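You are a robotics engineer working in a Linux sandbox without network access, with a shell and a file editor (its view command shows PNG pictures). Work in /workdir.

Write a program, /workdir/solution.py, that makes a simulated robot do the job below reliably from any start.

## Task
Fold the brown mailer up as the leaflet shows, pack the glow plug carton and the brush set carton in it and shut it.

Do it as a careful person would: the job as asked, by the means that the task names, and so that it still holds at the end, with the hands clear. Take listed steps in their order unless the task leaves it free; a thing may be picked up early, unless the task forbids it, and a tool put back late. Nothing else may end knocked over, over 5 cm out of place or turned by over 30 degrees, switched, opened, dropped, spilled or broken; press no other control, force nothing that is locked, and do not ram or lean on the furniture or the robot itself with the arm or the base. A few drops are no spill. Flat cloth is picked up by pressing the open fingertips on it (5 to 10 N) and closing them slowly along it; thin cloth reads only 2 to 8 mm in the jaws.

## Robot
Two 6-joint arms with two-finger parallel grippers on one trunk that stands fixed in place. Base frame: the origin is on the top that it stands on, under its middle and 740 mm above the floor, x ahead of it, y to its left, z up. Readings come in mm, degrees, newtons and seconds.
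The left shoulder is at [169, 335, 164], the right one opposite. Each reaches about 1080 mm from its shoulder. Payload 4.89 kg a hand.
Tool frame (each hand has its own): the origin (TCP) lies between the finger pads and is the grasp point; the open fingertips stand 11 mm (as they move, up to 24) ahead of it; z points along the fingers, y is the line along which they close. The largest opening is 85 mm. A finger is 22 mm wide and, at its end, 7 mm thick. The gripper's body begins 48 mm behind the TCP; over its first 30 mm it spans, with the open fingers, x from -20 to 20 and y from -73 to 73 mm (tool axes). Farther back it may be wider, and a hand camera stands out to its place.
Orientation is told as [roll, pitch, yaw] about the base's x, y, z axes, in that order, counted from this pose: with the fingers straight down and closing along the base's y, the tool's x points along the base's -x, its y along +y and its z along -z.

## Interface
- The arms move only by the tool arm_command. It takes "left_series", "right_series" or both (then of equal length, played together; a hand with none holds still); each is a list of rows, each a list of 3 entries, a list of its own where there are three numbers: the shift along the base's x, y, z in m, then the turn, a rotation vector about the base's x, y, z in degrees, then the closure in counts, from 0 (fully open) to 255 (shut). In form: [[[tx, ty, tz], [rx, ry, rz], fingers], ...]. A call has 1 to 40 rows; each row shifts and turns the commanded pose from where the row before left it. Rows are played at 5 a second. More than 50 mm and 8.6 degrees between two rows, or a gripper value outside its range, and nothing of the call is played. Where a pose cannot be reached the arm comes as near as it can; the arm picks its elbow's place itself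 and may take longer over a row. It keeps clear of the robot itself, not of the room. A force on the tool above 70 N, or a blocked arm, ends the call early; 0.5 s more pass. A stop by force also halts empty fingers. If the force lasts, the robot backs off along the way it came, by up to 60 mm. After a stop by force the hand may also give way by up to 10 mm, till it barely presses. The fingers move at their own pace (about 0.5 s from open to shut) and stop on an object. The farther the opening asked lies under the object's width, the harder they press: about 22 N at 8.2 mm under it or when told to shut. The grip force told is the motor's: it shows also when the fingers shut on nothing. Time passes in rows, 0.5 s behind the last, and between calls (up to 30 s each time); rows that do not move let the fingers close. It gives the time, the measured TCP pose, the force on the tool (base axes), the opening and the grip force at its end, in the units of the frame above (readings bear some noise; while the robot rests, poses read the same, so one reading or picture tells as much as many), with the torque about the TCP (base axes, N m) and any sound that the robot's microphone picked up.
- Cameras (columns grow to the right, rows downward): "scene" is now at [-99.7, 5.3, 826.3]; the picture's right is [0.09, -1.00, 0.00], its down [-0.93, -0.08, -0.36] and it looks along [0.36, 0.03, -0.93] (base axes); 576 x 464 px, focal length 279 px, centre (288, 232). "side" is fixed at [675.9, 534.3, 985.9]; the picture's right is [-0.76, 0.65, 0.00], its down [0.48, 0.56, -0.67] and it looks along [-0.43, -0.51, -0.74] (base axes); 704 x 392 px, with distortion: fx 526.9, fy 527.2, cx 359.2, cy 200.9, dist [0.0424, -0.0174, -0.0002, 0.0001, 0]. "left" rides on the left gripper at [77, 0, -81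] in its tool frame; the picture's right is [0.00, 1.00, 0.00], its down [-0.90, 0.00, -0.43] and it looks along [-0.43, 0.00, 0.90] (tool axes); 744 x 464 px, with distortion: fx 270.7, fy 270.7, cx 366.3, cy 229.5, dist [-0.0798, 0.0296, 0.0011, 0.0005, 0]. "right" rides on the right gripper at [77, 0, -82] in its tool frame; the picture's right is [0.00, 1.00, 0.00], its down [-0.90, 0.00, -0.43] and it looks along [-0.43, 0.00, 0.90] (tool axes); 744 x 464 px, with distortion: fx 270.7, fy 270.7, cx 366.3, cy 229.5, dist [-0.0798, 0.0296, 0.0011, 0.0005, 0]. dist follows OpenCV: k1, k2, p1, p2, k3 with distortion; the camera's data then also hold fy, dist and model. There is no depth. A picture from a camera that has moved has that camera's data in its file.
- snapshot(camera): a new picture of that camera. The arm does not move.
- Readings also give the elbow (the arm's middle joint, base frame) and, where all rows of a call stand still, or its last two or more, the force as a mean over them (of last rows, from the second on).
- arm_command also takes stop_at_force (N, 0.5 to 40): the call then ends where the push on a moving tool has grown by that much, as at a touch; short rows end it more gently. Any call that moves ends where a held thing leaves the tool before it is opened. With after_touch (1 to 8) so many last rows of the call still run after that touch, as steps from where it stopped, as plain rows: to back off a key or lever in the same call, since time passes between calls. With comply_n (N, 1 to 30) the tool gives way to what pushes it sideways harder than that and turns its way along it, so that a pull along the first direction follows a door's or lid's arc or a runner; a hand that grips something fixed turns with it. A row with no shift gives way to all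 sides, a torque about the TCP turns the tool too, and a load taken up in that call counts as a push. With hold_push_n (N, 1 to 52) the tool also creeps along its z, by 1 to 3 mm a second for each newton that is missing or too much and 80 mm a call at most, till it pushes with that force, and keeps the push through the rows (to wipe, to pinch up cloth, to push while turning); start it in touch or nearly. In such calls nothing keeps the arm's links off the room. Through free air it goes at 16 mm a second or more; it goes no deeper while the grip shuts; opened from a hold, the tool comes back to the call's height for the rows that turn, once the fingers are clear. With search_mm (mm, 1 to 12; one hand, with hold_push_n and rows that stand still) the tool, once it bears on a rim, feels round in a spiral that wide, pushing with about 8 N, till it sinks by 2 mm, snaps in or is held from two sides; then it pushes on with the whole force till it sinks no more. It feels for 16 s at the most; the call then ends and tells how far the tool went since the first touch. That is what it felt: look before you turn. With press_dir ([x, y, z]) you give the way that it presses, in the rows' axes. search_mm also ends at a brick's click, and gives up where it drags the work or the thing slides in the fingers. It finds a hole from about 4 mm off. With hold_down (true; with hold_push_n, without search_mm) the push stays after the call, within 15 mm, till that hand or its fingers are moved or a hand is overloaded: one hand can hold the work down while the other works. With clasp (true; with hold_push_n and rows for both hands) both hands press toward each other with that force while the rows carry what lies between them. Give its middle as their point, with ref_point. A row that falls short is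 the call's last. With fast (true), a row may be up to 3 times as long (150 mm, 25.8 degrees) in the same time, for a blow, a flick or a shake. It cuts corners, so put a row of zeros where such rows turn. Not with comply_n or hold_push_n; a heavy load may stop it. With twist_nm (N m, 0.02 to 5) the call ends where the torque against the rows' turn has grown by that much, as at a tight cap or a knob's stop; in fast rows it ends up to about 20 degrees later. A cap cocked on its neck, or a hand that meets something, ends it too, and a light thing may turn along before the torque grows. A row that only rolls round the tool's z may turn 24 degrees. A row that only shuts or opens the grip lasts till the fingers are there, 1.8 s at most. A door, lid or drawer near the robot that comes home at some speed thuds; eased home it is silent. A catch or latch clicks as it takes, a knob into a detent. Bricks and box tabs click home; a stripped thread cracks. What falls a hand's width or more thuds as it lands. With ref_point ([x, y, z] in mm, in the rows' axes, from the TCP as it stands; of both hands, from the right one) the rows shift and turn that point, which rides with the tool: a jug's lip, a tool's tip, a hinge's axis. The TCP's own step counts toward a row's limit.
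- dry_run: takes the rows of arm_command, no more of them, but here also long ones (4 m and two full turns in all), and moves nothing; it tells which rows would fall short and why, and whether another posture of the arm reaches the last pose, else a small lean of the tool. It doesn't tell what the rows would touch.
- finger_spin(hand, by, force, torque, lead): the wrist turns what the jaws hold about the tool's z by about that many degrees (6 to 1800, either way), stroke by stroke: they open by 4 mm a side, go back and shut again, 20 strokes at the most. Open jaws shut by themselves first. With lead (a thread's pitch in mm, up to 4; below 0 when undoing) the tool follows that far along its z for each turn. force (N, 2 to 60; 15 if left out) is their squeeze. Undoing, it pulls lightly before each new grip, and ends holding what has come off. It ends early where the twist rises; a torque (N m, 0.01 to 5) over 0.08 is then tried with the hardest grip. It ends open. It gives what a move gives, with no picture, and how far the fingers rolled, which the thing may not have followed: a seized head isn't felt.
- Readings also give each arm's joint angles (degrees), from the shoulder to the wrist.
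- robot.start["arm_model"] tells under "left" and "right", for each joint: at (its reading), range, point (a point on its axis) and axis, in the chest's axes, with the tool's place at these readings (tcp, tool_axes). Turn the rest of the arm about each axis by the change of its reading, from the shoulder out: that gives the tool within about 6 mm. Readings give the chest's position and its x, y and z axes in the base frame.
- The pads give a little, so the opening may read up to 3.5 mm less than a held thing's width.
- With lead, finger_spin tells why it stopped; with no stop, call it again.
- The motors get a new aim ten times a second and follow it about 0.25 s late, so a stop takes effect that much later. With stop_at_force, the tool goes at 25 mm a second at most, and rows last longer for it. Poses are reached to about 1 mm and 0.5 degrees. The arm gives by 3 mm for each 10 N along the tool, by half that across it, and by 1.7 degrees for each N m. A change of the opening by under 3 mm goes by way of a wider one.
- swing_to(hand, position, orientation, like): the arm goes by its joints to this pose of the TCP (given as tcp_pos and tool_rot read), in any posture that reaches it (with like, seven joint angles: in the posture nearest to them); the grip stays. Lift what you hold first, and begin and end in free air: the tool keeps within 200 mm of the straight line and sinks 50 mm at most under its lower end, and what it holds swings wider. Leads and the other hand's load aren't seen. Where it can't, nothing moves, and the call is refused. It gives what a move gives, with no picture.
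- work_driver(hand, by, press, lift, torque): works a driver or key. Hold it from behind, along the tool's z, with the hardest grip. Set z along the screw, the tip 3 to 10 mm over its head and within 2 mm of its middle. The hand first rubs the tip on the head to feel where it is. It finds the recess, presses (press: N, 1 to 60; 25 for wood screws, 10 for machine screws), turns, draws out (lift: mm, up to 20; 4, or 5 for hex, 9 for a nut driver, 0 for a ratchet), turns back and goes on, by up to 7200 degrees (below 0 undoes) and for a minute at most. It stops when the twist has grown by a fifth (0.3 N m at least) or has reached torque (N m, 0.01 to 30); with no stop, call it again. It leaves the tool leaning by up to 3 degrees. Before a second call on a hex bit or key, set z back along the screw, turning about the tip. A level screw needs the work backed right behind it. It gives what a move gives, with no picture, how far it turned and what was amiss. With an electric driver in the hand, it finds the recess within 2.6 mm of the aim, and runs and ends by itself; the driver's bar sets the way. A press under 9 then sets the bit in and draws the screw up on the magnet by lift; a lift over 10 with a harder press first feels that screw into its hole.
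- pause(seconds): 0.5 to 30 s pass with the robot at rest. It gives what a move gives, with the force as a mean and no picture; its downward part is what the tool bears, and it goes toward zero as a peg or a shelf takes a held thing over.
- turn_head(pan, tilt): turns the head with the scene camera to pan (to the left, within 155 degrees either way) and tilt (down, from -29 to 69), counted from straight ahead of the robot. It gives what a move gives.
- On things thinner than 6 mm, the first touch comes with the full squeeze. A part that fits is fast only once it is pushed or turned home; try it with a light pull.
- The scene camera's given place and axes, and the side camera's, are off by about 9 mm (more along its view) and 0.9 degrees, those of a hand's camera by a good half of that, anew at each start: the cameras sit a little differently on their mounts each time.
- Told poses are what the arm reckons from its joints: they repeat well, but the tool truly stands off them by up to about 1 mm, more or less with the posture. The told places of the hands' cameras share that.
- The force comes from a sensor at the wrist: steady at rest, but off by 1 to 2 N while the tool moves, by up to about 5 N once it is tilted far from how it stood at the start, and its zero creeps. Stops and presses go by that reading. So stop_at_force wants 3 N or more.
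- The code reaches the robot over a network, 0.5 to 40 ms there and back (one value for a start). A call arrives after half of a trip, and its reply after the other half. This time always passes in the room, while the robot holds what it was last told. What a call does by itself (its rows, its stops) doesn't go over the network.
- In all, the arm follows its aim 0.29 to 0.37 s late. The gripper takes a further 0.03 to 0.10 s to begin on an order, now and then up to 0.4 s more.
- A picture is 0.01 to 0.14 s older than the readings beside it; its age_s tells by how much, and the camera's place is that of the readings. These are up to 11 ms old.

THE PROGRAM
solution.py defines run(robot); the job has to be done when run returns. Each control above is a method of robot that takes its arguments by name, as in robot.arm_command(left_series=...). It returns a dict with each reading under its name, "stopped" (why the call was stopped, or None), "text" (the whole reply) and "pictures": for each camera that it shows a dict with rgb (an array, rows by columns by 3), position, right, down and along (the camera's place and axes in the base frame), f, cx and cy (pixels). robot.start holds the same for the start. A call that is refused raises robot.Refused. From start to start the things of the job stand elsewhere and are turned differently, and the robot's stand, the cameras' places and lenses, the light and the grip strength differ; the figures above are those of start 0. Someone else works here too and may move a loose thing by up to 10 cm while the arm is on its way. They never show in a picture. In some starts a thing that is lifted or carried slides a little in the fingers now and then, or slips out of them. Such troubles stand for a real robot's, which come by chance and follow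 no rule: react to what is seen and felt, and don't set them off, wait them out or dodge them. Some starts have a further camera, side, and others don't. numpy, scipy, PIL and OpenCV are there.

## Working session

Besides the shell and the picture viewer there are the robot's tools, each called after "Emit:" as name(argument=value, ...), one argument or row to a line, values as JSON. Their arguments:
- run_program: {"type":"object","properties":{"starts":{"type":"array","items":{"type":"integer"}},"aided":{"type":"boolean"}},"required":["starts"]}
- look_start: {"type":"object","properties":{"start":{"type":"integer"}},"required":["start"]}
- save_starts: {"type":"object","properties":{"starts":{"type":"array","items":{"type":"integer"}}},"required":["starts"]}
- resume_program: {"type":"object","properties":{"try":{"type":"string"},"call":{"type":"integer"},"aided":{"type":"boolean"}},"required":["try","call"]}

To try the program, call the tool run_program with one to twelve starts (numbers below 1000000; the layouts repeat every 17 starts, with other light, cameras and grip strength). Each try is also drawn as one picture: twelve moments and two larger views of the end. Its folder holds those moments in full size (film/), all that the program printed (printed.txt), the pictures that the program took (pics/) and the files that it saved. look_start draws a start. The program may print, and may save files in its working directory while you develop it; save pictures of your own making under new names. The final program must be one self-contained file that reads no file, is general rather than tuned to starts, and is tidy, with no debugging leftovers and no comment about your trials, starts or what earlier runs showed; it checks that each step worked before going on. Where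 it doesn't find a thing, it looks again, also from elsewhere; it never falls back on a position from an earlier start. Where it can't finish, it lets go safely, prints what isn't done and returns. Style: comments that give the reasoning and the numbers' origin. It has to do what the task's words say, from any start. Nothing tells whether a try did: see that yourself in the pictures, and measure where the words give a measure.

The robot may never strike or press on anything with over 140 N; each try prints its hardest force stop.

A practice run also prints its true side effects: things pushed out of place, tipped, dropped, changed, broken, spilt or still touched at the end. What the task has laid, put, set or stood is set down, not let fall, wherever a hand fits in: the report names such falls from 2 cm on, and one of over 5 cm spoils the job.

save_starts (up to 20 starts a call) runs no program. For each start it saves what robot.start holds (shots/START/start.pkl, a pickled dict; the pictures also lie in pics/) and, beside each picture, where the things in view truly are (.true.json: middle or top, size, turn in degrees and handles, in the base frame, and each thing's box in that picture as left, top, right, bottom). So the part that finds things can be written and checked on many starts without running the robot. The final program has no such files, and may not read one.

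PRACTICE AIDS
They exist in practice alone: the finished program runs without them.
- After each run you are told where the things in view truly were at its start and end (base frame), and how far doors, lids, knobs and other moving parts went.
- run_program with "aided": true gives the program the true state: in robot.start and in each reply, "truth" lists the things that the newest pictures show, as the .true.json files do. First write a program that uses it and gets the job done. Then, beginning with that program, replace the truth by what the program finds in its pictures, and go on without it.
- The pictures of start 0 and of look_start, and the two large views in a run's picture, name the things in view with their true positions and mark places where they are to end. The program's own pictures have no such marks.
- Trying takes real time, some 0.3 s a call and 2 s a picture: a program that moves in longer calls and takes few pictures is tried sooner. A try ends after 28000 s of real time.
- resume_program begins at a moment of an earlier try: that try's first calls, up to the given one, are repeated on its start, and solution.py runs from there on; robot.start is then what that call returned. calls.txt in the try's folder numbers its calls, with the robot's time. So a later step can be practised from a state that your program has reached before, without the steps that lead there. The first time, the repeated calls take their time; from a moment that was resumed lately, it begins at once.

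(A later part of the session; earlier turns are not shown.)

View /workdir/pics/t.png

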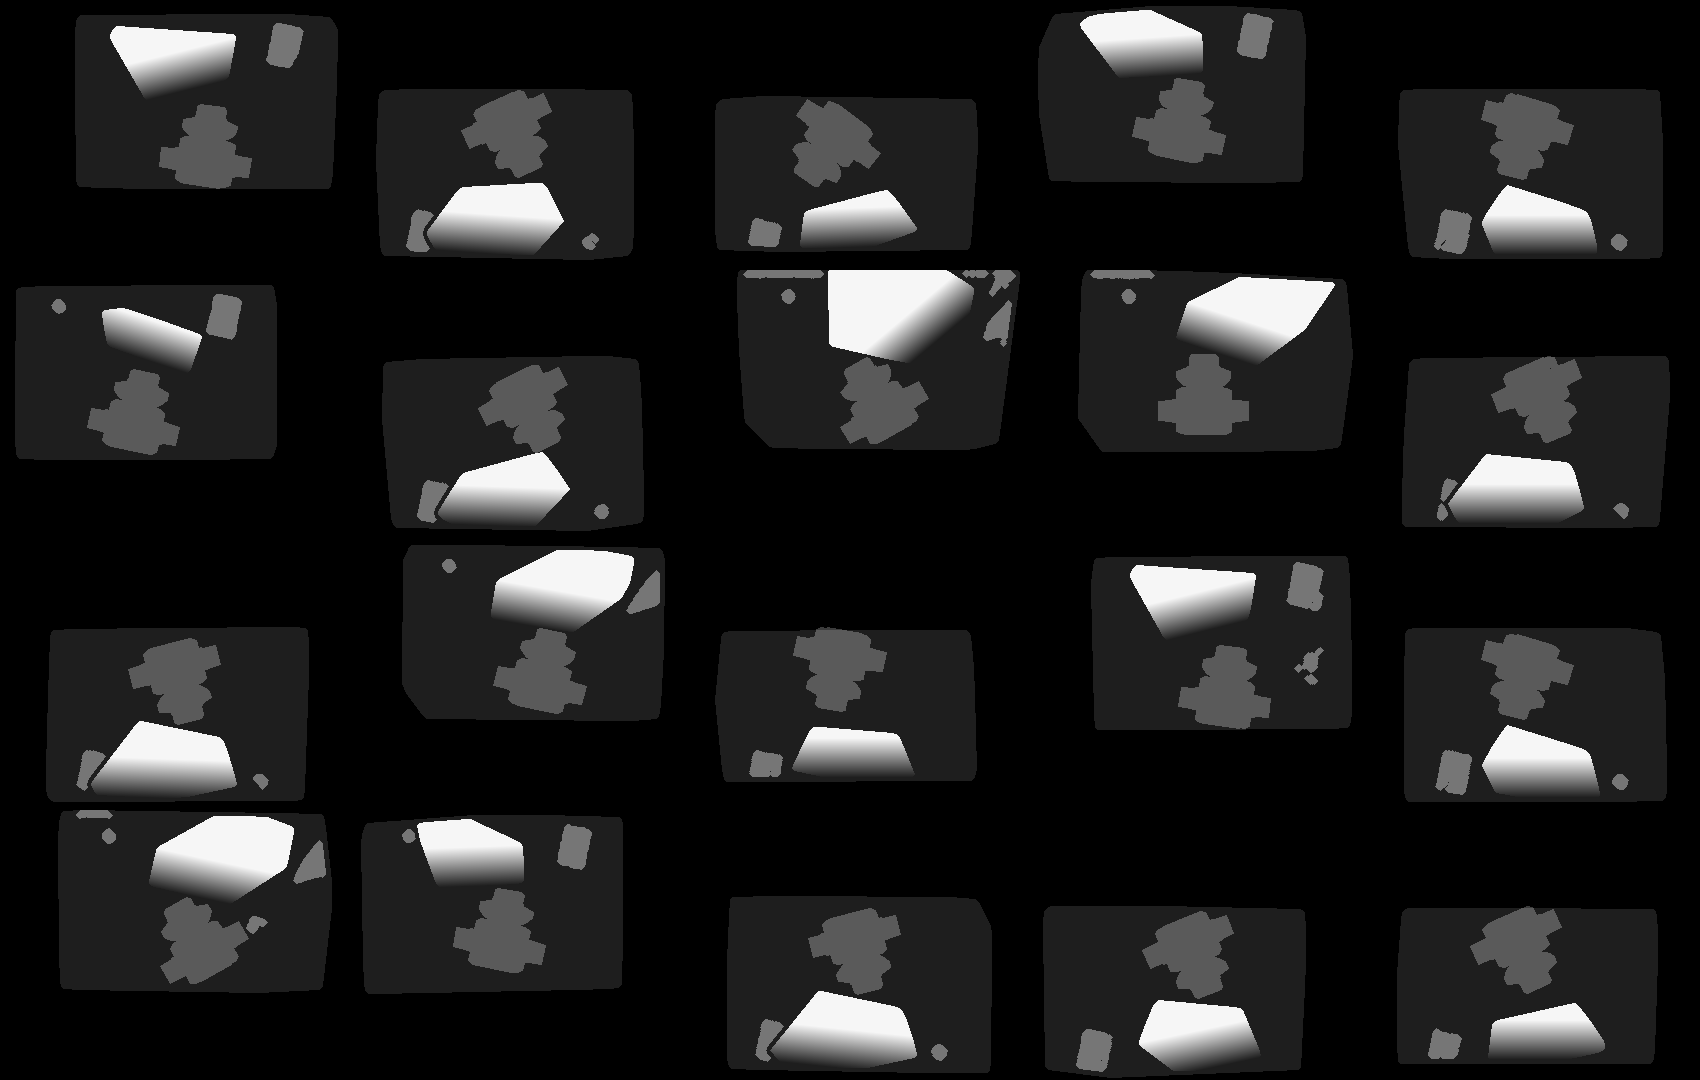

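```bash
cd /workdir; wc -l src/*.py; cat src/d_see.py
```

```text
  181 src/a_geom.py
  196 src/b_arm.py
  316 src/c_moves.py
  330 src/d_see.py
  300 src/e_plan.py
  609 src/f_job.py
 1932 total
# ---------------------------------------------------------------- pictures

def colour_masks(rgb):
    """Hues as measured: mat 162-189, card 30-35, yellow carton 38-46, blue carton 215-219. Glare takes
    the saturation down to 0.12 on the mat, 0.6 on the yellow and 0.37 on the blue."""
    hsv = cv2.cvtColor(cv2.GaussianBlur(rgb, (0, 0), 0.8).astype(np.float32) / 255, cv2.COLOR_RGB2HSV)
    hue, saturation, value = np.moveaxis(hsv, 2, 0)
    return {'mat': (abs(hue - 173) < 26) & (saturation > 0.11),
            'card': (abs(hue - 31) < 14) & (saturation > 0.24) & (saturation < 0.57),
            'white': (saturation <= 0.24) & (value > 1.15 * np.median(value)),
            'yellow': (abs(hue - 44) < 12) & (saturation > 0.57),
            'blue': (abs(hue - 219) < 11) & (saturation > 0.3)}


class View:
    """A picture with its camera, its colours and the pixels that the robot itself hides."""

    def __init__(self, name, picture, links, error=np.zeros(6)):
        """error: the shift and turn by which the camera truly sits off its told place."""
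        self.name, self.error, rgb = name, error, np.ascontiguousarray(picture['rgb'], np.uint8)
        self.position, self.shape = vec(*picture['position']), rgb.shape[:2]
        self.axes = np.array([picture[k] for k in ('right', 'down', 'along')], float).T
        self.focal = vec(picture['f'], picture.get('fy', picture['f']))
        self.centre, self.dist = vec(picture['cx'], picture['cy']), picture.get('dist', np.zeros(5))
        self.picture, self.links, self.rgb = picture, links, rgb  # dev
        masks = self.masks = colour_masks(rgb)
        # Red minus blue falls sharply at the card's edge, and hardly at a shadow's.
        self.warmth = cv2.GaussianBlur(rgb[..., 0].astype(np.float32) - rgb[..., 2], (0, 0), 0.7)
        hidden = np.zeros(self.shape, np.uint8)
        for first, last, radius in zip(*links):
            balls = np.linspace(first, last, 30)
            for ball in balls[norm(balls - self.position) > radius + 25]:
                pixels, ahead = self.project(ball + (radius + 8) * BALL, clip=True)
                if ahead.any():
                    cv2.fillConvexPoly(hidden, cv2.convexHull(pixels[ahead].astype(np.int32)), 1)
        clear = masks['clear'] = hidden == 0
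        # For or against a thing being in a pixel. Beyond the mat, brown may as well be the floor.
        mat, table = ndimage.binary_erosion(masks['mat'] & clear), np.zeros(self.shape, np.float32)
        patches = blobs(ndimage.binary_opening(mat, iterations=2), 1000, 1)
        if patches:
            cv2.fillConvexPoly(table, cv2.convexHull(cv2.findNonZero(np.any(patches, 0).astype(np.uint8))), 1)
        # The leaflet's drawings are brown too, but have white all round them.
        sheet = ndimage.binary_opening(masks['white'] & ~masks['mat'] & clear, iterations=2)
        drawn = ndimage.binary_fill_holes(ndimage.binary_closing(sheet, iterations=4))
        self.evidence = {'card': (masks['card'] & clear & ~drawn) * table - mat}
        for colour in ('yellow', 'blue'):
            printed = np.select([masks[colour], masks['mat'] | masks['card']], [1, -1], 0.3) * clear
            self.evidence[colour] = cv2.GaussianBlur(printed.astype(np.float32), (0, 0), 1)

    def project(self, points, clip=False):
        """Pixels of these points, and which are in the picture."""
        local = ((points - self.position) @ self.axes - self.error[:3]) @ turn(self.error[3:])
        ahead = local[..., 2] > 5
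        flat = local[..., :2] / np.maximum(local[..., 2:], 5)
        x, y, rr = flat[..., 0], flat[..., 1], np.minimum(dot(flat, flat), 3.5)
        k1, k2, p1, p2, k3 = self.dist
        flat = flat * (1 + rr * (k1 + rr * (k2 + rr * k3)))[..., None]
        flat += np.stack([2 * p1 * x * y + p2 * (rr + 2 * x * x), p1 * (rr + 2 * y * y) + 2 * p2 * x * y], -1)
        pixels = self.centre + self.focal * flat - 0.5
        size = vec(*self.shape[::-1])
        return pixels, ahead if clip else ahead & ((pixels > 2) & (pixels < size - 3)).all(-1)

    def under(self, image, points):
        """The image's values where these points show; 0 for those outside it."""
        pixels, inside = self.project(points)
        return sample(image, pixels) * inside

    def shows(self, points, colour):
        return self.under(self.masks[colour] & self.masks['clear'], points)


def sample(image, pixels):
    return image[tuple(np.clip(pixels[..., i] + 0.5, 0, image.shape[1 - i] - 1).astype(int) for i in (1, 0))]


BALL = np.array([cosd(up) * heading(a) + sind(up) * UP for up in range(-75, 90, 30) for a in range(0, 360, 30)])


# ---------------------------------------------------------------- fitting the mailer's model to pictures
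# A state is the mailer's place, then its fold angles, then each camera's error.

FOLDS = list(PANELS)[1:]
CAMERAS = ('scene', *HANDS)
RIMS = [rim_points(panel.outline, 7) for panel in PANELS.values()]
OWNER = np.concatenate([[i] * len(rim[0]) for i, rim in enumerate(RIMS)])
RIM, OUTWARD = (np.vstack(part) for part in zip(*RIMS))
# For each rim point: on the card's two faces, and 1 mm farther along the rim.
RIM_MARKS = np.stack([RIM, RIM + CARD * UP, RIM + np.cross(UP, OUTWARD)])


def rim_marks(place, folds):
    rotation, shift = (np.array(part)[OWNER] for part in zip(*placed(folds).values()))
    return Frame(*place).world(np.einsum('nij,...nj->...ni', rotation, RIM_MARKS) + shift)


def face_points(folds):
    """Points spread evenly over the card, in the mailer's frame."""
    grid = [(x, y) for x in steps(-112, 275, 18) for y in steps(-218, 218, 18)]
    return np.array([rotation @ vec(*point, CARD) + shift for name, (rotation, shift) in placed(folds).items() for point in grid
                     if cv2.pointPolygonTest(np.float32(PANELS[name].outline), point, False) > 0])


def silhouette(view, marks):
    mask = np.zeros(view.shape, np.uint8)
    pixels = np.clip(view.project(marks[:2])[0] * 8, -2e4, 2e4).astype(np.int32)
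    for i in range(len(PANELS)):
        cv2.fillConvexPoly(mask, cv2.convexHull(pixels[:, OWNER == i].reshape(-1, 2)), 1, shift=3)
    return mask


def support(views, place, folds):
    """The card-coloured area within the model's outline, less all other area there (square cm)."""
    marks = rim_marks(place, folds)
    if marks[0, :, 2].min() < -8:
        return -np.inf
    return sum(view.evidence['card'][silhouette(view, marks) > 0].sum() * (norm(marks[0].mean(0) - view.position) / view.focal[0]) ** 2
               for view in views) / 100


def searched(views, colour, points, place, reach, swing, spacings):
    """The place within reach and swing of the given one that puts most of the points on the colour,
    and the mean evidence for it."""
    for spacing in spacings:
        shifts = steps(-reach, reach, spacing)
        tried = [place + np.array(list(itertools.product(shifts, shifts, [a]))) for a in steps(-swing, swing, spacing / 2)]
        scores = np.array([sum(view.under(view.evidence[colour], carried(places, points)).mean(1) for view in views) for places in tried])
        place, reach, swing = np.vstack(tried)[scores.argmax()], spacing, spacing
    return place, scores.max()


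def mailer_near(views, place, folds, reach, swing):
    return searched(views, 'card', face_points(folds), place, reach, swing, (np.clip(reach / 10, 8, 18), 4))[0]


def carton_in(views, carton, table):
    """The carton's place, or None. Of the patches of its colour on the table, the one that best fills
    its outline and does not reach beyond it."""
    size, found = vec(*carton.size), []
    rim, outward = rim_points(carton_corners(carton)[:, :2], 12)
    hull = np.vstack([rim - outward, rim - outward + size * UP, rim / 2 + size * UP])
    for patch in blobs(np.any([view.shows(PLAN + size * UP, carton.colour) for view in views], 0) & table, 500)[:4]:
        place, score = searched(views, carton.colour, hull, PLAN[patch].mean(0), 42, 90, (14, 5, 1.5))
        filling, beyond = (max(view.shows(carried(place[None], points), carton.colour).mean() for view in views)
                           for points in (0.7 * rim + size * UP, rim + 30 * outward))
        if filling > 0.25 and beyond < 0.25 and score > 0.25:
            found.append((score, place))
    return max(found, key=lambda one: one[0])[1] if found else None


def in_box(view, f, carton):
    """Whether the box holds a patch of the carton's colour as large as a tenth of its top."""
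    floor = f.world([(x, y, 30) for x in steps(-44, 44, 4) for y in steps(-76, 76, 4)])
    in_box.share = 16 * view.shows(floor, carton.colour).sum() / (carton.size[0] * carton.size[1])  # dev
    return 16 * view.shows(floor, carton.colour).sum() > carton.size[0] * carton.size[1] / 10


def edges(view, marks, reach):
    """For the rim points on the model's outline, the card's edge within reach (pixels) in the picture:
    each point's face and number, its outward normal, and how far out the edge is on that normal."""
    pixels, inside = view.project(marks)
    along = pixels[2] - pixels[0]
    normal = along[:, ::-1] * (1, -1) / np.maximum(norm(along), 1e-6)[:, None]
    mask, distance = silhouette(view, marks), norm(marks[0] - view.position)
    normal *= np.where(sample(mask, pixels[0] + 4 * normal), -1, 1)[:, None]
    face = (dot(pixels[1] - pixels[0], normal) > 0).astype(int)
    start = pixels[face, np.arange(len(face))]
    free = ~sample(mask, start + vec(1.6, 3, 5)[:, None, None] * normal).any(0)
    index = np.flatnonzero(free & inside[0] & (norm(along) > 0.2 * view.focal[0] / distance))
    start, normal = start[index], normal[index]
    offsets = steps(-reach - 1, reach + 1, 0.25)
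    lines = start[:, None] + offsets[:, None] * normal[:, None]
    profile = ndimage.map_coordinates(view.warmth, np.moveaxis(lines, 2, 0)[::-1], order=1, mode='nearest')
    fall = profile[:, :-8] - profile[:, 8:]
    best = np.argmax(fall, 1)
    found = start + offsets[4 + best, None] * normal
    inner, outer = found - 3 * normal, found + 3 * normal
    good = (fall.max(1) > 14) & (abs(offsets[4 + best]) < reach)
    good &= sample(view.masks['card'], inner) & sample(view.masks['mat'], outer)
    return face[index][good], index[good], normal[good], dot(found, normal)[good]


def fitted(views, state, given, spread):
    """Gauss-Newton on the outline's edges; spread is how far each figure may be off the given one.
    Returns the state and the number of edge points that it explains."""
    def marks(state):
        for view in views:
            view.error = state[-18:].reshape(3, 6)[CAMERAS.index(view.name)]
        return rim_marks(state[:3], dict(zip(FOLDS, state[3:])))

    def misses(state):
        points = marks(state)
        return np.concatenate([dot(view.project(points[face, index])[0], normal) - out
                               for view, (face, index, normal, out) in zip(views, found)])
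    free = np.eye(len(state))[spread > 0]
    for reach in (10, 7, 5, 4, 3, 3):
        points = marks(state)
        found = [edges(view, points, reach) for view in views]
        for _ in range(2):
            miss = misses(state)
            slopes = np.array([(misses(state + 0.05 * unit) - miss) / 0.05 for unit in free])
            weighted, prior = slopes / (1 + (4 * miss / reach) ** 2), (free @ spread) ** -2.0
            inverse = np.linalg.inv(weighted @ slopes.T + np.diag(prior))
            state = state - inverse @ (weighted @ miss + prior * (free @ (state - given))) @ free
    return state, int((abs(misses(state)) < 1).sum())


def blank_in(views, table):
    """Roughly where the flat blank lies; a part of it may be under an arm."""
    card = np.any([view.under(view.evidence['card'], PLAN) > 0 for view in views], 0) & table
    patches = blobs(ndimage.binary_opening(card, iterations=2), 8000)
    if not patches:
        raise Trouble('the mailer was not found')
    return mailer_near(views, PLAN[patches[0]].mean(0), {}, 170, 180)


def calibrated(views, place):
    """The flat blank's place and the cameras' errors, whose spreads are those that the robot's data name.
    Each camera starts from the shift that it shows on its own."""
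    flat, errors = np.zeros(len(FOLDS)), []
    for name in CAMERAS:
        own = [view for view in views if view.name == name][-1:]
        errors += [(place - mailer_near(own, place, {}, 48, 4)) * (1, 1, 0) @ own[0].axes, np.zeros(3)]
    spread = np.concatenate([(30, 30, 10), flat, (5, 5, 12, 0.5, 0.5, 0.5), (3, 3, 8, 0.3, 0.3, 0.3) * 2])
    state, given = np.concatenate([place, flat, *errors]), np.concatenate([place, flat, np.zeros(18)])
    for _ in range(2):
        state, edge_count = fitted(views, state, given, spread)
    if edge_count < 500:
        raise Trouble("the blank's outline was not found")
    calibrated.n = edge_count  # dev
    return state[:3], state[-18:]


def refolded(views, place, folds, loose):
    """Try each loose crease at other angles. It takes a clear gain to leave the angle that is expected."""
    for name in loose:
        angles = np.array([folds[name], *range(-30, 131, 10)])
        scores = np.array([support(views, place, {**folds, name: a}) for a in angles])
        folds = {**folds, name: angles[np.argmax(scores - 6 * (angles != angles[0]) - abs(angles - angles[0]) / 10)]}
    return folds


def mailer_in(views, place, folds, errors, loose):
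    """The mailer's place and folds, starting from the expected ones; None if no outline fits.
    Somebody may have moved it by 100 mm, or a slide gone wrong, so the search widens twice."""
    spread = np.concatenate([(10, 10, 5), np.full(len(FOLDS), 4), np.zeros(18)])
    for reach, swing, creases in ((16, 6, loose), (16, 6, ()), (130, 45, loose), (300, 180, loose)):
        found = mailer_near(views, place, folds, reach, swing), folds
        for _ in range(2):
            state = np.concatenate([found[0], list(found[1].values()), errors])
            state, edge_count = fitted(views, state, state, spread)
            found = state[:3], refolded(views, state[:3], dict(zip(FOLDS, state[3:].round())), creases)
        marks = rim_marks(*found)
        covered = np.concatenate([view.evidence['card'][silhouette(view, marks) > 0] for view in views])
        mailer_in.stats = edge_count, (covered < 0).sum() / max(1, (covered > 0).sum())  # dev
        if edge_count > 60 and (covered < 0).sum() < 0.025 * (covered > 0).sum():
            return found


# ---------------------------------------------------------------- the table and what stands on it

CELL = 5
CORNER = vec(-500, -850, 0)
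PLAN = CORNER + CELL * np.moveaxis(np.indices((270, 340, 1)), 0, -1)[:, :, 0]


def seen(views, colour):
    return np.any([view.shows(PLAN, colour) for view in views], 0)


def filled(points):
    """The convex hull of these points, on the plan."""
    mask = np.zeros(PLAN.shape[:2], np.uint8)
    cells = np.round((points - CORNER)[:, 1::-1] / CELL).astype(np.int32)
    return cv2.fillConvexPoly(mask, cv2.convexHull(cells), 1) > 0


def blobs(mask, least, cell=CELL):
    """The patches of a mask that are larger than `least` (on the plan, square millimetres), largest first."""
    labels, count = ndimage.label(mask)
    sizes = np.bincount(labels.ravel())
    return [labels == i for i in sorted(range(1, count + 1), key=lambda i: -sizes[i]) if sizes[i] * cell ** 2 > least]


def grown(mask, by):
    return ndimage.distance_transform_edt(~mask) * CELL <= by


def lookup(field, points):
    cells = np.round((points - CORNER) / CELL).astype(int)
    return field[tuple(np.clip(cells[..., i], 0, n - 1) for i, n in enumerate(field.shape))]


class Room:
    """Where the table ends and how far everything else is from any point above it."""

    def __init__(self, views):
        self.mat = ndimage.binary_opening(seen(views, 'mat'), iterations=2)
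        near = [patch for patch in blobs(self.mat, 8000) if norm(PLAN[patch]).min() < 600]
        if not near:
            raise Trouble('the table was not found')
        table = filled(PLAN[np.any(near, 0)])
        self.inside = CELL * (ndimage.distance_transform_edt(table) - ndimage.distance_transform_edt(~table))
        self.height = self.arranged = self.flat = self.free = None

    def furnish(self, views, covered):
        """covered: the part of the plan that the mailer and the cartons cover."""
        self.height = np.zeros(covered.shape)
        strange = seen(views, 'clear') & ~seen(views, 'mat') & ~grown(covered, 15) & (self.inside > 25)
        # The leaflet leans back from its foot by 36 degrees; the other things count as 110 mm high.
        sheets = blobs(ndimage.binary_opening(strange & seen(views, 'white')), 3000)
        if sheets:
            pieces = [sheet for sheet in sheets if norm(PLAN[sheet].mean(0) - PLAN[sheets[0]].mean(0)) < 380]
            leaflet = filled(PLAN[np.any(pieces, 0)])
            depths = [dot(PLAN, heading(a)) - dot(PLAN[leaflet], heading(a)).min() for a in range(-40, 41, 2)]
            behind_foot = max(depths, key=lambda depth: (depth[leaflet] < 15).sum())
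            self.height = np.clip(1.38 * (behind_foot + CELL), 0, 270) * grown(leaflet, CELL)
            strange &= ~grown(leaflet, 25)
        for patch in blobs(ndimage.binary_opening(strange, iterations=3), 1500):
            self.height[patch] = 110
        self.arrange([])

    def arrange(self, footprints, blank=None):
        """Work the distances out anew, with cartons and the flat blank on these parts of the plan."""
        height = np.max([self.height] + [25 * footprint for footprint in footprints], 0)
        taken = height > 0 if blank is None else (height > 0) | blank
        self.flat = CELL * ndimage.distance_transform_edt(~taken) - CELL / 2
        if not np.array_equal(height, self.arranged):
            solid = height[..., None] > CELL * np.arange(66)
            self.free = CELL * ndimage.distance_transform_edt(~solid).astype(np.float32) - CELL / 2
        self.arranged = height
```

```bash
cd /workdir; cat /tmp/rm.py; cat /tmp/ed.py; ls dev runs | head -150
```

```text
import sys; sys.path.insert(0,'/workdir/dev')
from dbg import *
import pickle,gzip
from PIL import Image
ims=[]
for run in sorted(glob.glob('runs/08[4-6]_start*')):
    f=sorted(glob.glob(run+'/look0*.pkl'))[0]; d=pickle.load(open(f,'rb'))
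    views=[View(n,p,l) for (n,p,l) in d['views']]
    room=Room(views[:4]); j=Job.__new__(Job); j.folds={}; j.frame=Frame(*blank_in(views[:4],room.inside>0)); j.planner=Planner(room); j.cartons={}; j.packed=[]
    place,err=calibrated(views,j.frame.place); j.frame=Frame(*place); j.spot_cartons(views)
    room.furnish(views[:4],np.any([j.blank(),*map(j.footprint,j.cartons)],0))
    print(run[5:],place-d['found'][0],calibrated.n,[p.round() for p in j.cartons.values()],[np.round(c[:2]) for c in d['cartons'].values()],flush=True)
    ims.append((room.height[::-1,::-1]*.8+30*(room.inside[::-1,::-1]>0)+60*j.blank()[::-1,::-1]).astype(np.uint8))
Image.fromarray(np.vstack([np.hstack(ims[i:i+5]) for i in range(0,20,5)])).save('pics/t.png')
import sys
def sub(f,a,b,n=1):
    p=f if f[0]=='/' else '/workdir/src/'+f.replace('.py','')+'.py'; s=open(p).read()
    assert s.count(a)>=1,(f,a[:60],'missing')
    assert n==0 or s.count(a)==n,(f,a[:60],s.count(a))
    open(p,'w').write(s.replace(a,b))
dev:
__pycache__
build.py
build_log.py
chain.py
clr.py
colours.py
dbg.py
dry.py
fake.py
feas.py
full.py
geo.py
last.sh
lg.py
lib.py
lib_old.py
m.py
maps.py
off.py
pk.py
plan.py
plan_view.py
search.py
tail.sh
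track.py
vis.py

runs:
002_start10
003_start10
004_start2
005_start1
006_start1
007_start1
008_start1
009_start1
010_start1
011_start1
012_start12
013_start12
014_start12
015_start12
016_start12
017_start12
018_start12
019_start12
020_start12
021_start12
022_start12
023_start12
024_start12
025_start12
026_start12
027_start12
028_start12
029_start12
030_start12
031_start12
032_start12
033_start12
034_start0
034_start1
034_start2
034_start3
034_start4
034_start5
035_start12
036_start12
037_start12
038_start12
039_start12
040_start12
041_start12
042_start12
043_start12
044_start12
045_start12
046_start12
047_start12
048_start12
049_start12
050_start12
051_start12
052_start12
053_start12
054_start12
055_start12
056_start12
057_start12
058_start0
058_start12
058_start14
058_start4
059_start0
060_start10
060_start12
061_start11
061_start6
062_start11
062_start6
063_start0
063_start12
063_start14
063_start4
064_start0
064_start12
064_start14
064_start4
065_start0
065_start12
065_start14
065_start4
066_start14
067_start14
068_start0
068_start12
068_start14
068_start4
069_start12
070_start0
070_start12
070_start14
070_start4
071_start0
071_start1
071_start10
071_start11
071_start13
071_start2
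071_start3
071_start5
071_start6
071_start7
071_start8
071_start9
072_start12
072_start4
073_start0
073_start12
073_start14
073_start4
074_start0
074_start12
074_start14
074_start4
075_start0
076_start0
077_start0
078_start0
```

```bash
cd /workdir; cat src/a_geom.py src/b_arm.py
```

```text
import contextlib
import itertools
from collections import namedtuple

import cv2
import numpy as np
from scipy import ndimage, sparse
from scipy.sparse.csgraph import dijkstra
from scipy.spatial.transform import Rotation

# ---------------------------------------------------------------- geometry (mm, degrees)

HANDS = ('left', 'right')
OTHER = {'left': 'right', 'right': 'left'}
SIGN = {'left': 1, 'right': -1}
UP = np.array([0., 0., 1.])


def vec(*values):
    return np.array(values, float)


def sind(a):
    return np.sin(np.radians(a))


def cosd(a):
    return np.cos(np.radians(a))


def atand(y, x):
    return np.degrees(np.arctan2(y, x))


def wrap(a):
    return (a + 180) % 360 - 180


def dot(a, b):
    return np.einsum('...i,...i', a, b)


def norm(a):
    return np.sqrt(dot(a, a))


def heading(a):
    return np.stack([cosd(a), sind(a), np.zeros(np.shape(a))], -1)


def turn(rotvec):
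    return Rotation.from_rotvec(rotvec, degrees=True).as_matrix()


def steps(first, last, most):
    """Evenly spaced values from first to last, at most `most` apart."""
    return np.linspace(first, last, int(np.ceil(abs(last - first) / most)) + 1)


# A hand's pose: the TCP, the azimuth on which its camera stands, its lean from the vertical
# (a level vector, in degrees, towards where the wrist goes) and the opening.
Pose = namedtuple('Pose', 'tcp cam lean w')


def tool_axes(cam, lean):
    return turn(np.cross(UP, lean)) @ np.stack([heading(cam), heading(cam - 90), -UP], 1)


def tip_length(w):
    """How far the fingertips stand ahead of the TCP: they swing on links, 11 open to 24 shut."""
    return np.sqrt(57.15 ** 2 - (w / 2 - 5.6) ** 2) - 33.25


class Frame:
    """A frame on the table. With s = -1 its Y is mirrored, so one recipe serves both sides."""

    def __init__(self, x, y, angle, s=1):
        self.origin, self.angle, self.s = vec(x, y, 0), angle, s
        self.place = vec(x, y, angle)
        self.axes = np.stack([heading(angle), s * heading(angle + 90), UP], 1)

    def side(self, s):
        return Frame(*self.place, s)

    def world(self, points):
        return self.origin + np.asarray(points, float) @ self.axes.T

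    def local(self, points):
        return (np.asarray(points, float) - self.origin) @ self.axes

    def tip(self, point, cam, w=0, lean=(0, 0), off=(0, 0)):
        """The pose with the fingertips' middle, or the spot `off` from it (tool x, y), at point."""
        cam, lean = self.angle + self.s * cam, self.axes @ vec(*lean, 0)
        spot = vec(off[0], self.s * off[1], tip_length(w))
        return Pose(self.world(point) - tool_axes(cam, lean) @ spot, cam, lean, w)


HERE = np.zeros((1, 3))


def carried(places, points):
    """The points of a frame, for that frame at each of the places (x, y, angle)."""
    (x, y, angle), (u, v, z) = places.T[..., None], np.asarray(points, float).T
    return np.stack([x + u * cosd(angle) - v * sind(angle), y + u * sind(angle) + v * cosd(angle), z + 0 * x], -1)


def withdrawn(pose, by):
    """The pose drawn back along the fingers."""
    return pose._replace(tcp=pose.tcp - by * tool_axes(pose.cam, pose.lean)[:, 2])


def raised(pose, by):
    return pose._replace(tcp=pose.tcp + by * UP)


# ---------------------------------------------------------------- the mailer
# The blank as measured in pictures of it. Origin: middle of the base, X towards the lid.

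CARD = 3.0
Panel = namedtuple('Panel', 'parent hinge azimuth outline')


def make_panels():
    def whole(half):
        return half + [(x, -y) for x, y in half[::-1]]

    panels = {
        'base': Panel(None, None, None, whole([(-54, 90.5), (54, 90.5)])),
        'front': Panel('base', (-54, 0), 180, whole([(-119, 87), (-54, 87)])),
        'back': Panel('base', (54, 0), 0, whole([(54, 87), (119, 87)])),
        'lid': Panel('back', (119, 0), 0, whole([(119, 80), (224, 80)])),
        'tuck': Panel('lid', (224, 0), 0, whole([(224, 74.5), (270, 74.5), (282, 60)]))}
    ear = [(57.5, 87), (116.5, 87), (115, 113), (101, 137.5), (57.5, 137.5)]
    wing = [(122, 80), (125, 95), (134, 109), (146, 121.5), (165, 135), (198, 135), (217, 80)]
    for s in (1, -1):
        for name, parent, outline in (
                ('front ear', 'front', [(-x, y) for x, y in ear]),
                ('back ear', 'back', ear),
                ('wing', 'lid', wing),
                ('outer', 'base', [(-55.5, 90.5), (55.5, 90.5), (55.5, 155.5), (-55.5, 155.5)]),
                ('top', ('outer', s), [(-55.5, 155.5), (55.5, 155.5), (51.5, 162), (-51.5, 162)]),
                ('inner', ('top', s), [(-51.5, 162), (51.5, 162), (48.5, 225.5), (-48.5, 225.5)])):
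            panels[name, s] = Panel(parent, (0, s * outline[0][1]), s * 90, [(x, s * y) for x, y in outline])
    return panels


PANELS = make_panels()


def placed(folds):
    """Each panel's rotation and shift in the mailer's frame, for these fold angles."""
    places = {'base': (np.eye(3), np.zeros(3))}
    for name, panel in PANELS.items():
        if panel.parent:
            fold = turn(np.cross(heading(panel.azimuth), UP) * folds.get(name, 0))
            hinge = vec(*panel.hinge, CARD / 2)
            rotation, shift = places[panel.parent]
            places[name] = rotation @ fold, rotation @ (hinge - fold @ hinge) + shift
    return places


def rim_points(outline, spacing):
    """Points round a flat outline, and the outward normal at each."""
    points, normals = [], []
    ends = np.array([(*corner, 0) for corner in outline], float)
    for a, b in zip(ends, np.roll(ends, -1, 0)):
        count = int(np.ceil(norm(b - a) / spacing))
        normal = np.cross(b - a, UP) / norm(b - a)
        points += [a + (b - a) * (i + 0.5) / count for i in range(count)]
        normals += [normal * np.sign(normal @ (a - ends.mean(0)))] * count
    return np.array(points), np.array(normals)


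def corners(panel):
    return np.pad(PANELS[panel].outline, ((0, 0), (0, 1)))


def card_points(folds, spacing=45):
    """Corners and edge points of all panels, in the mailer's frame."""
    return np.vstack([np.vstack([rim_points(PANELS[name].outline, spacing)[0], corners(name)]) @ rotation.T + shift
                      for name, (rotation, shift) in placed(folds).items()])
# ---------------------------------------------------------------- the arms' reach
# Link lengths as robot.start['arm_model'] gives them; the radii wrap the links.

ARM_BASE = vec(60, -420, 164)
LINK_RADII = vec(70, 60, 52, 58, 42, 42, 42, 42, 20, 20, 13, 13)
# The wrist's housings stand out this much farther than their links' radii.
HOUSINGS = vec(0, 0, 0, 0, 27, 12, 20, 10, 0, 0, 0, 0)
# What the robot's own guard keeps free round each link, as dry runs tell it.
GUARD = vec(28, 25, 25, 22, 18, 22, 0, -8, -8, -8, -8, -8)
GUARDS = np.maximum.outer(GUARD, GUARD)
MAST = (np.array([[(0, 0, 0), (-60, 0, 85), (-10, 0, 100)]], float),
        np.array([[(0, 0, 50), (25, 0, 85), (-165, 0, 700)]], float), vec(45, 30, 24))
Posture = namedtuple('Posture', 'pan elbow roll links')


def posture(hand, pose, places=HERE):
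    """The arm's elbow-up posture for the pose, carried to each of the places; its links as capsules."""
    mirror = vec(1, -SIGN[hand], 1)
    axes = tool_axes(pose.cam, pose.lean)
    tcp, ahead, aside = np.moveaxis(carried(places, pose.tcp + np.array([0 * UP, axes[:, 2], axes[:, 0]])) * mirror, 1, 0)
    tz, tx = ahead - tcp, aside - tcp
    base, flange = ARM_BASE + 0 * tcp, tcp - 242 * tz
    d = flange - base
    pan = atand(d[:, 1], d[:, 0]) - np.degrees(np.arcsin(np.minimum(1, 134 / norm(d[:, :2]))))
    out, across = heading(pan), heading(pan + 90)
    link = np.cross(tz, across)
    link /= norm(link)[:, None]
    wrist2 = flange - 100 * link
    wrist1 = wrist2 - 127 * across
    x, z = dot(wrist1 - base, out), (wrist1 - base)[:, 2]
    bend = np.degrees(np.arccos(np.clip((x * x + z * z - 425 ** 2 - 392 ** 2) / (2 * 425 * 392), -1, 1)))
    rise = (atand(x, z) - atand(392 * sind(bend), 425 + 392 * cosd(bend)))[:, None]
    elbow = base + 425 * (sind(rise) * out + cosd(rise) * UP)
    ty, half = np.cross(tz, tx), pose.w / 2
    knuckles, camera = tcp - 62 * tz, tcp - 90 * tz + 77 * tx
    ends = [(base - 164 * UP, base), (base, base + 150 * across),
            (base + 138 * across, elbow + 138 * across), (elbow, elbow + 150 * across),
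            (elbow + 7 * across, wrist1), (wrist1 - 10 * across, wrist2),
            (wrist2 - 15 * link, flange), (flange - 15 * tz, tcp - 100 * tz),
            (knuckles - (42 + half / 4) * ty, knuckles + (42 + half / 4) * ty),
            (camera - 10 * ty, camera + 10 * ty),
            (tcp + half * ty + 10 * tz, tcp + (half + 15) * ty - 35 * tz),
            (tcp - half * ty + 10 * tz, tcp - (half + 15) * ty - 35 * tz)]
    first, last = (np.stack(end, 1) * mirror for end in zip(*ends))
    roll = atand(dot(np.cross(tx, link), tz), -dot(link, tx))
    return Posture(-SIGN[hand] * pan, bend, roll, (first, last, LINK_RADII))


def housed(links):
    return links[0], links[1], links[2] + HOUSINGS


def gap(one, other, guard=0):
    """The least distance between two sets of capsules."""
    u, v = (one[1] - one[0])[:, :, None], (other[1] - other[0])[:, None]
    w = one[0][:, :, None] - other[0][:, None]
    uu, uv, vv, uw, vw = dot(u, u) + 1e-6, dot(u, v), dot(v, v) + 1e-6, dot(u, w), dot(v, w)
    t = np.clip((uv * vw - vv * uw) / (uu * vv - uv * uv + 1e-6), 0, 1)
    k = np.clip((uv * t + vw) / vv, 0, 1)
    t = np.clip((uv * k - uw) / uu, 0, 1)
    return (norm(w + t[..., None] * u - k[..., None] * v) - one[2][:, None] - other[2] - guard).min((1, 2))


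def ball_gap(points, links):
    """The least distance between points and a set of capsules."""
    along, offset = (links[1] - links[0])[:, None], points[:, :, None] - links[0][:, None]
    share = np.clip(dot(offset, along) / dot(along, along), 0, 1)
    return (norm(offset - share[..., None] * along) - links[2]).min((1, 2), initial=np.inf)


# ---------------------------------------------------------------- moving the hands

class Trouble(Exception):
    """A step did not go as meant."""


def blend(a, b, t):
    """The lean turns along with the camera, so that what the hand carries stays level."""
    cam = a.cam + (b.cam - a.cam) * t
    lean = sum(share * turn((cam - pose.cam) * UP) @ pose.lean for pose, share in ((a, 1 - t), (b, t)))
    return Pose(a.tcp + (b.tcp - a.tcp) * t, cam, lean, b.w)


def rotation_between(a, b):
    return Rotation.from_matrix(tool_axes(b.cam, b.lean) @ tool_axes(a.cam, a.lean).T).as_rotvec(degrees=True)


def unwound(hand, pose):
    """The wrist cannot roll the camera through the way the arm points: count it from there."""
    pan = posture(hand, pose).pan[0]
    return pose._replace(cam=pan + (pose.cam - pan) % 360)


def sampled(hand, way, step, swing):
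    """The poses along a way, no more than step mm and swing degrees apart."""
    way = [unwound(hand, pose) for pose in way]
    path = []
    for a, b in zip(way, way[1:]):
        turned = 50 * max(norm(rotation_between(blend(a, b, t), blend(a, b, t + 0.02))) for t in (0, 0.98))
        count = int(max(1, np.ceil(max(norm(b.tcp - a.tcp) / step, turned / swing) - 1e-6)))
        path += [blend(a, b, i / count) for i in range(1, count + 1)]
    return path


class Hands:
    def __init__(self, robot):
        self.robot, self.reading = robot, robot.start
        self.heard = ''
        self.opening = {h: 0 if self.reading[h + '_finger_force'] > 5 else self.width(h) for h in HANDS}
        self.aim = {h: self.pose(h) for h in HANDS}

    def width(self, hand):
        return self.reading[hand + '_gripper_width']

    def force(self, hand):
        return vec(*self.reading[hand + '_force'])

    def axes(self, hand):
        told = Rotation.from_euler('xyz', self.reading[hand + '_tool_rot'], degrees=True)
        return told.as_matrix() @ np.diag([-1., 1, -1])

    def pose(self, hand):
        axes = self.axes(hand)
        back = -axes[:, 2]
        level = vec(back[0], back[1], 0)
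        lean = level * atand(norm(level), back[2]) / max(norm(level), 1e-9)
        camera = turn(-np.cross(UP, lean)) @ axes[:, 0]
        return Pose(vec(*self.reading[hand + '_tcp_pos']), atand(camera[1], camera[0]), lean, self.opening[hand])

    def fingertips(self, hand):
        return self.pose(hand).tcp + tip_length(self.width(hand)) * self.axes(hand)[:, 2]

    def series(self, hand, path):
        """Rows count from the last aim, from which a loaded arm gives way."""
        return {hand + '_series': [[((pose.tcp - last.tcp) / 1000).tolist(), rotation_between(last, pose).tolist(),
                                    int(round(255 * max(0, 1 - pose.w / 85.2)))]
                                   for last, pose in zip([self.aim[hand], *path], path)]}

    def can(self, hand, *way):
        """Whether the robot's own check lets the hand go this way."""
        path = sampled(hand, [self.aim[hand], *way], 110, 25)
        return 'would fall short' not in self.robot.dry_run(**self.series(hand, path[:40]))['text']

    def play(self, hand, path, **options):
        self.reading = self.robot.arm_command(**self.series(hand, path), **options)
        self.heard += self.reading['text']
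        self.opening[hand] = path[-1].w
        self.aim[hand] = path[-1]
        stopped = self.reading['stopped']
        if stopped or 'measured one' in self.reading['text']:
            # Both arms now count from where they stand, so a hand that was pressing must press anew.
            pressed, self.aim = self.aim[OTHER[hand]], {h: self.pose(h) for h in HANDS}
            if norm(pressed.tcp - self.aim[OTHER[hand]].tcp) > 2.5:
                self.play(OTHER[hand], [pressed])
        return stopped

    def move(self, hand, *way, step=45, swing=8.2):
        """Go through the poses. A call also ends when something comes off the fingers, or at a jolt
        in the hand that holds the work down: then go on."""
        path = sampled(hand, [self.aim[hand], *way], step, swing)
        for _ in range(8):
            start, part, path = self.aim[hand], path[:40], path[40:]
            stopped, here = self.play(hand, part), self.pose(hand)
            nearest = int(np.argmin([norm(pose.tcp - here.tcp) for pose in part]))
            if 'out of reach' in self.reading['text'] and norm(here.tcp - part[-1].tcp) > 12:
                # At the rim of the robot's guard most ways are barred, but not the one it came by.
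                came = [start, *part[:nearest]][:-4:-1]
                self.play(hand, sampled(hand, [self.aim[hand], *came], step, swing)[:40])
                raise Trouble(f'the {hand} arm fell short')
            if stopped:
                if 'left the tool' not in stopped and f'({OTHER[hand]} hand)' not in stopped:
                    raise Trouble(f'the {hand} arm was stopped: {stopped}')
                path = sampled(hand, [here, part[nearest]], step, swing) + part[nearest + 1:] + path
            if not path:
                return
        raise Trouble(f'the {hand} arm keeps stopping')

    def weigh(self, hand, pose, **pace):
        """Go to the pose and read the force there: rows that stand still give it as a mean."""
        self.move(hand, pose, pose, pose, pose, **pace)
        return self.force(hand)

    def feel(self, hand, pose, force):
        """Go slowly towards the pose; True if the hand touched something on the way."""
        path = sampled(hand, [self.aim[hand], pose], 5, 8.2)
        return any(self.play(hand, path[i:i + 40], stop_at_force=force) for i in range(0, len(path), 40))

    def grip(self, hand, w):
        self.move(hand, self.aim[hand]._replace(w=w))

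    def settle(self, hand):
        """For a hand in free air: count from where it is, which takes out any lasting lag."""
        self.aim[hand] = self.pose(hand)

    def wait(self, seconds):
        self.reading = self.robot.pause(seconds=seconds)
```

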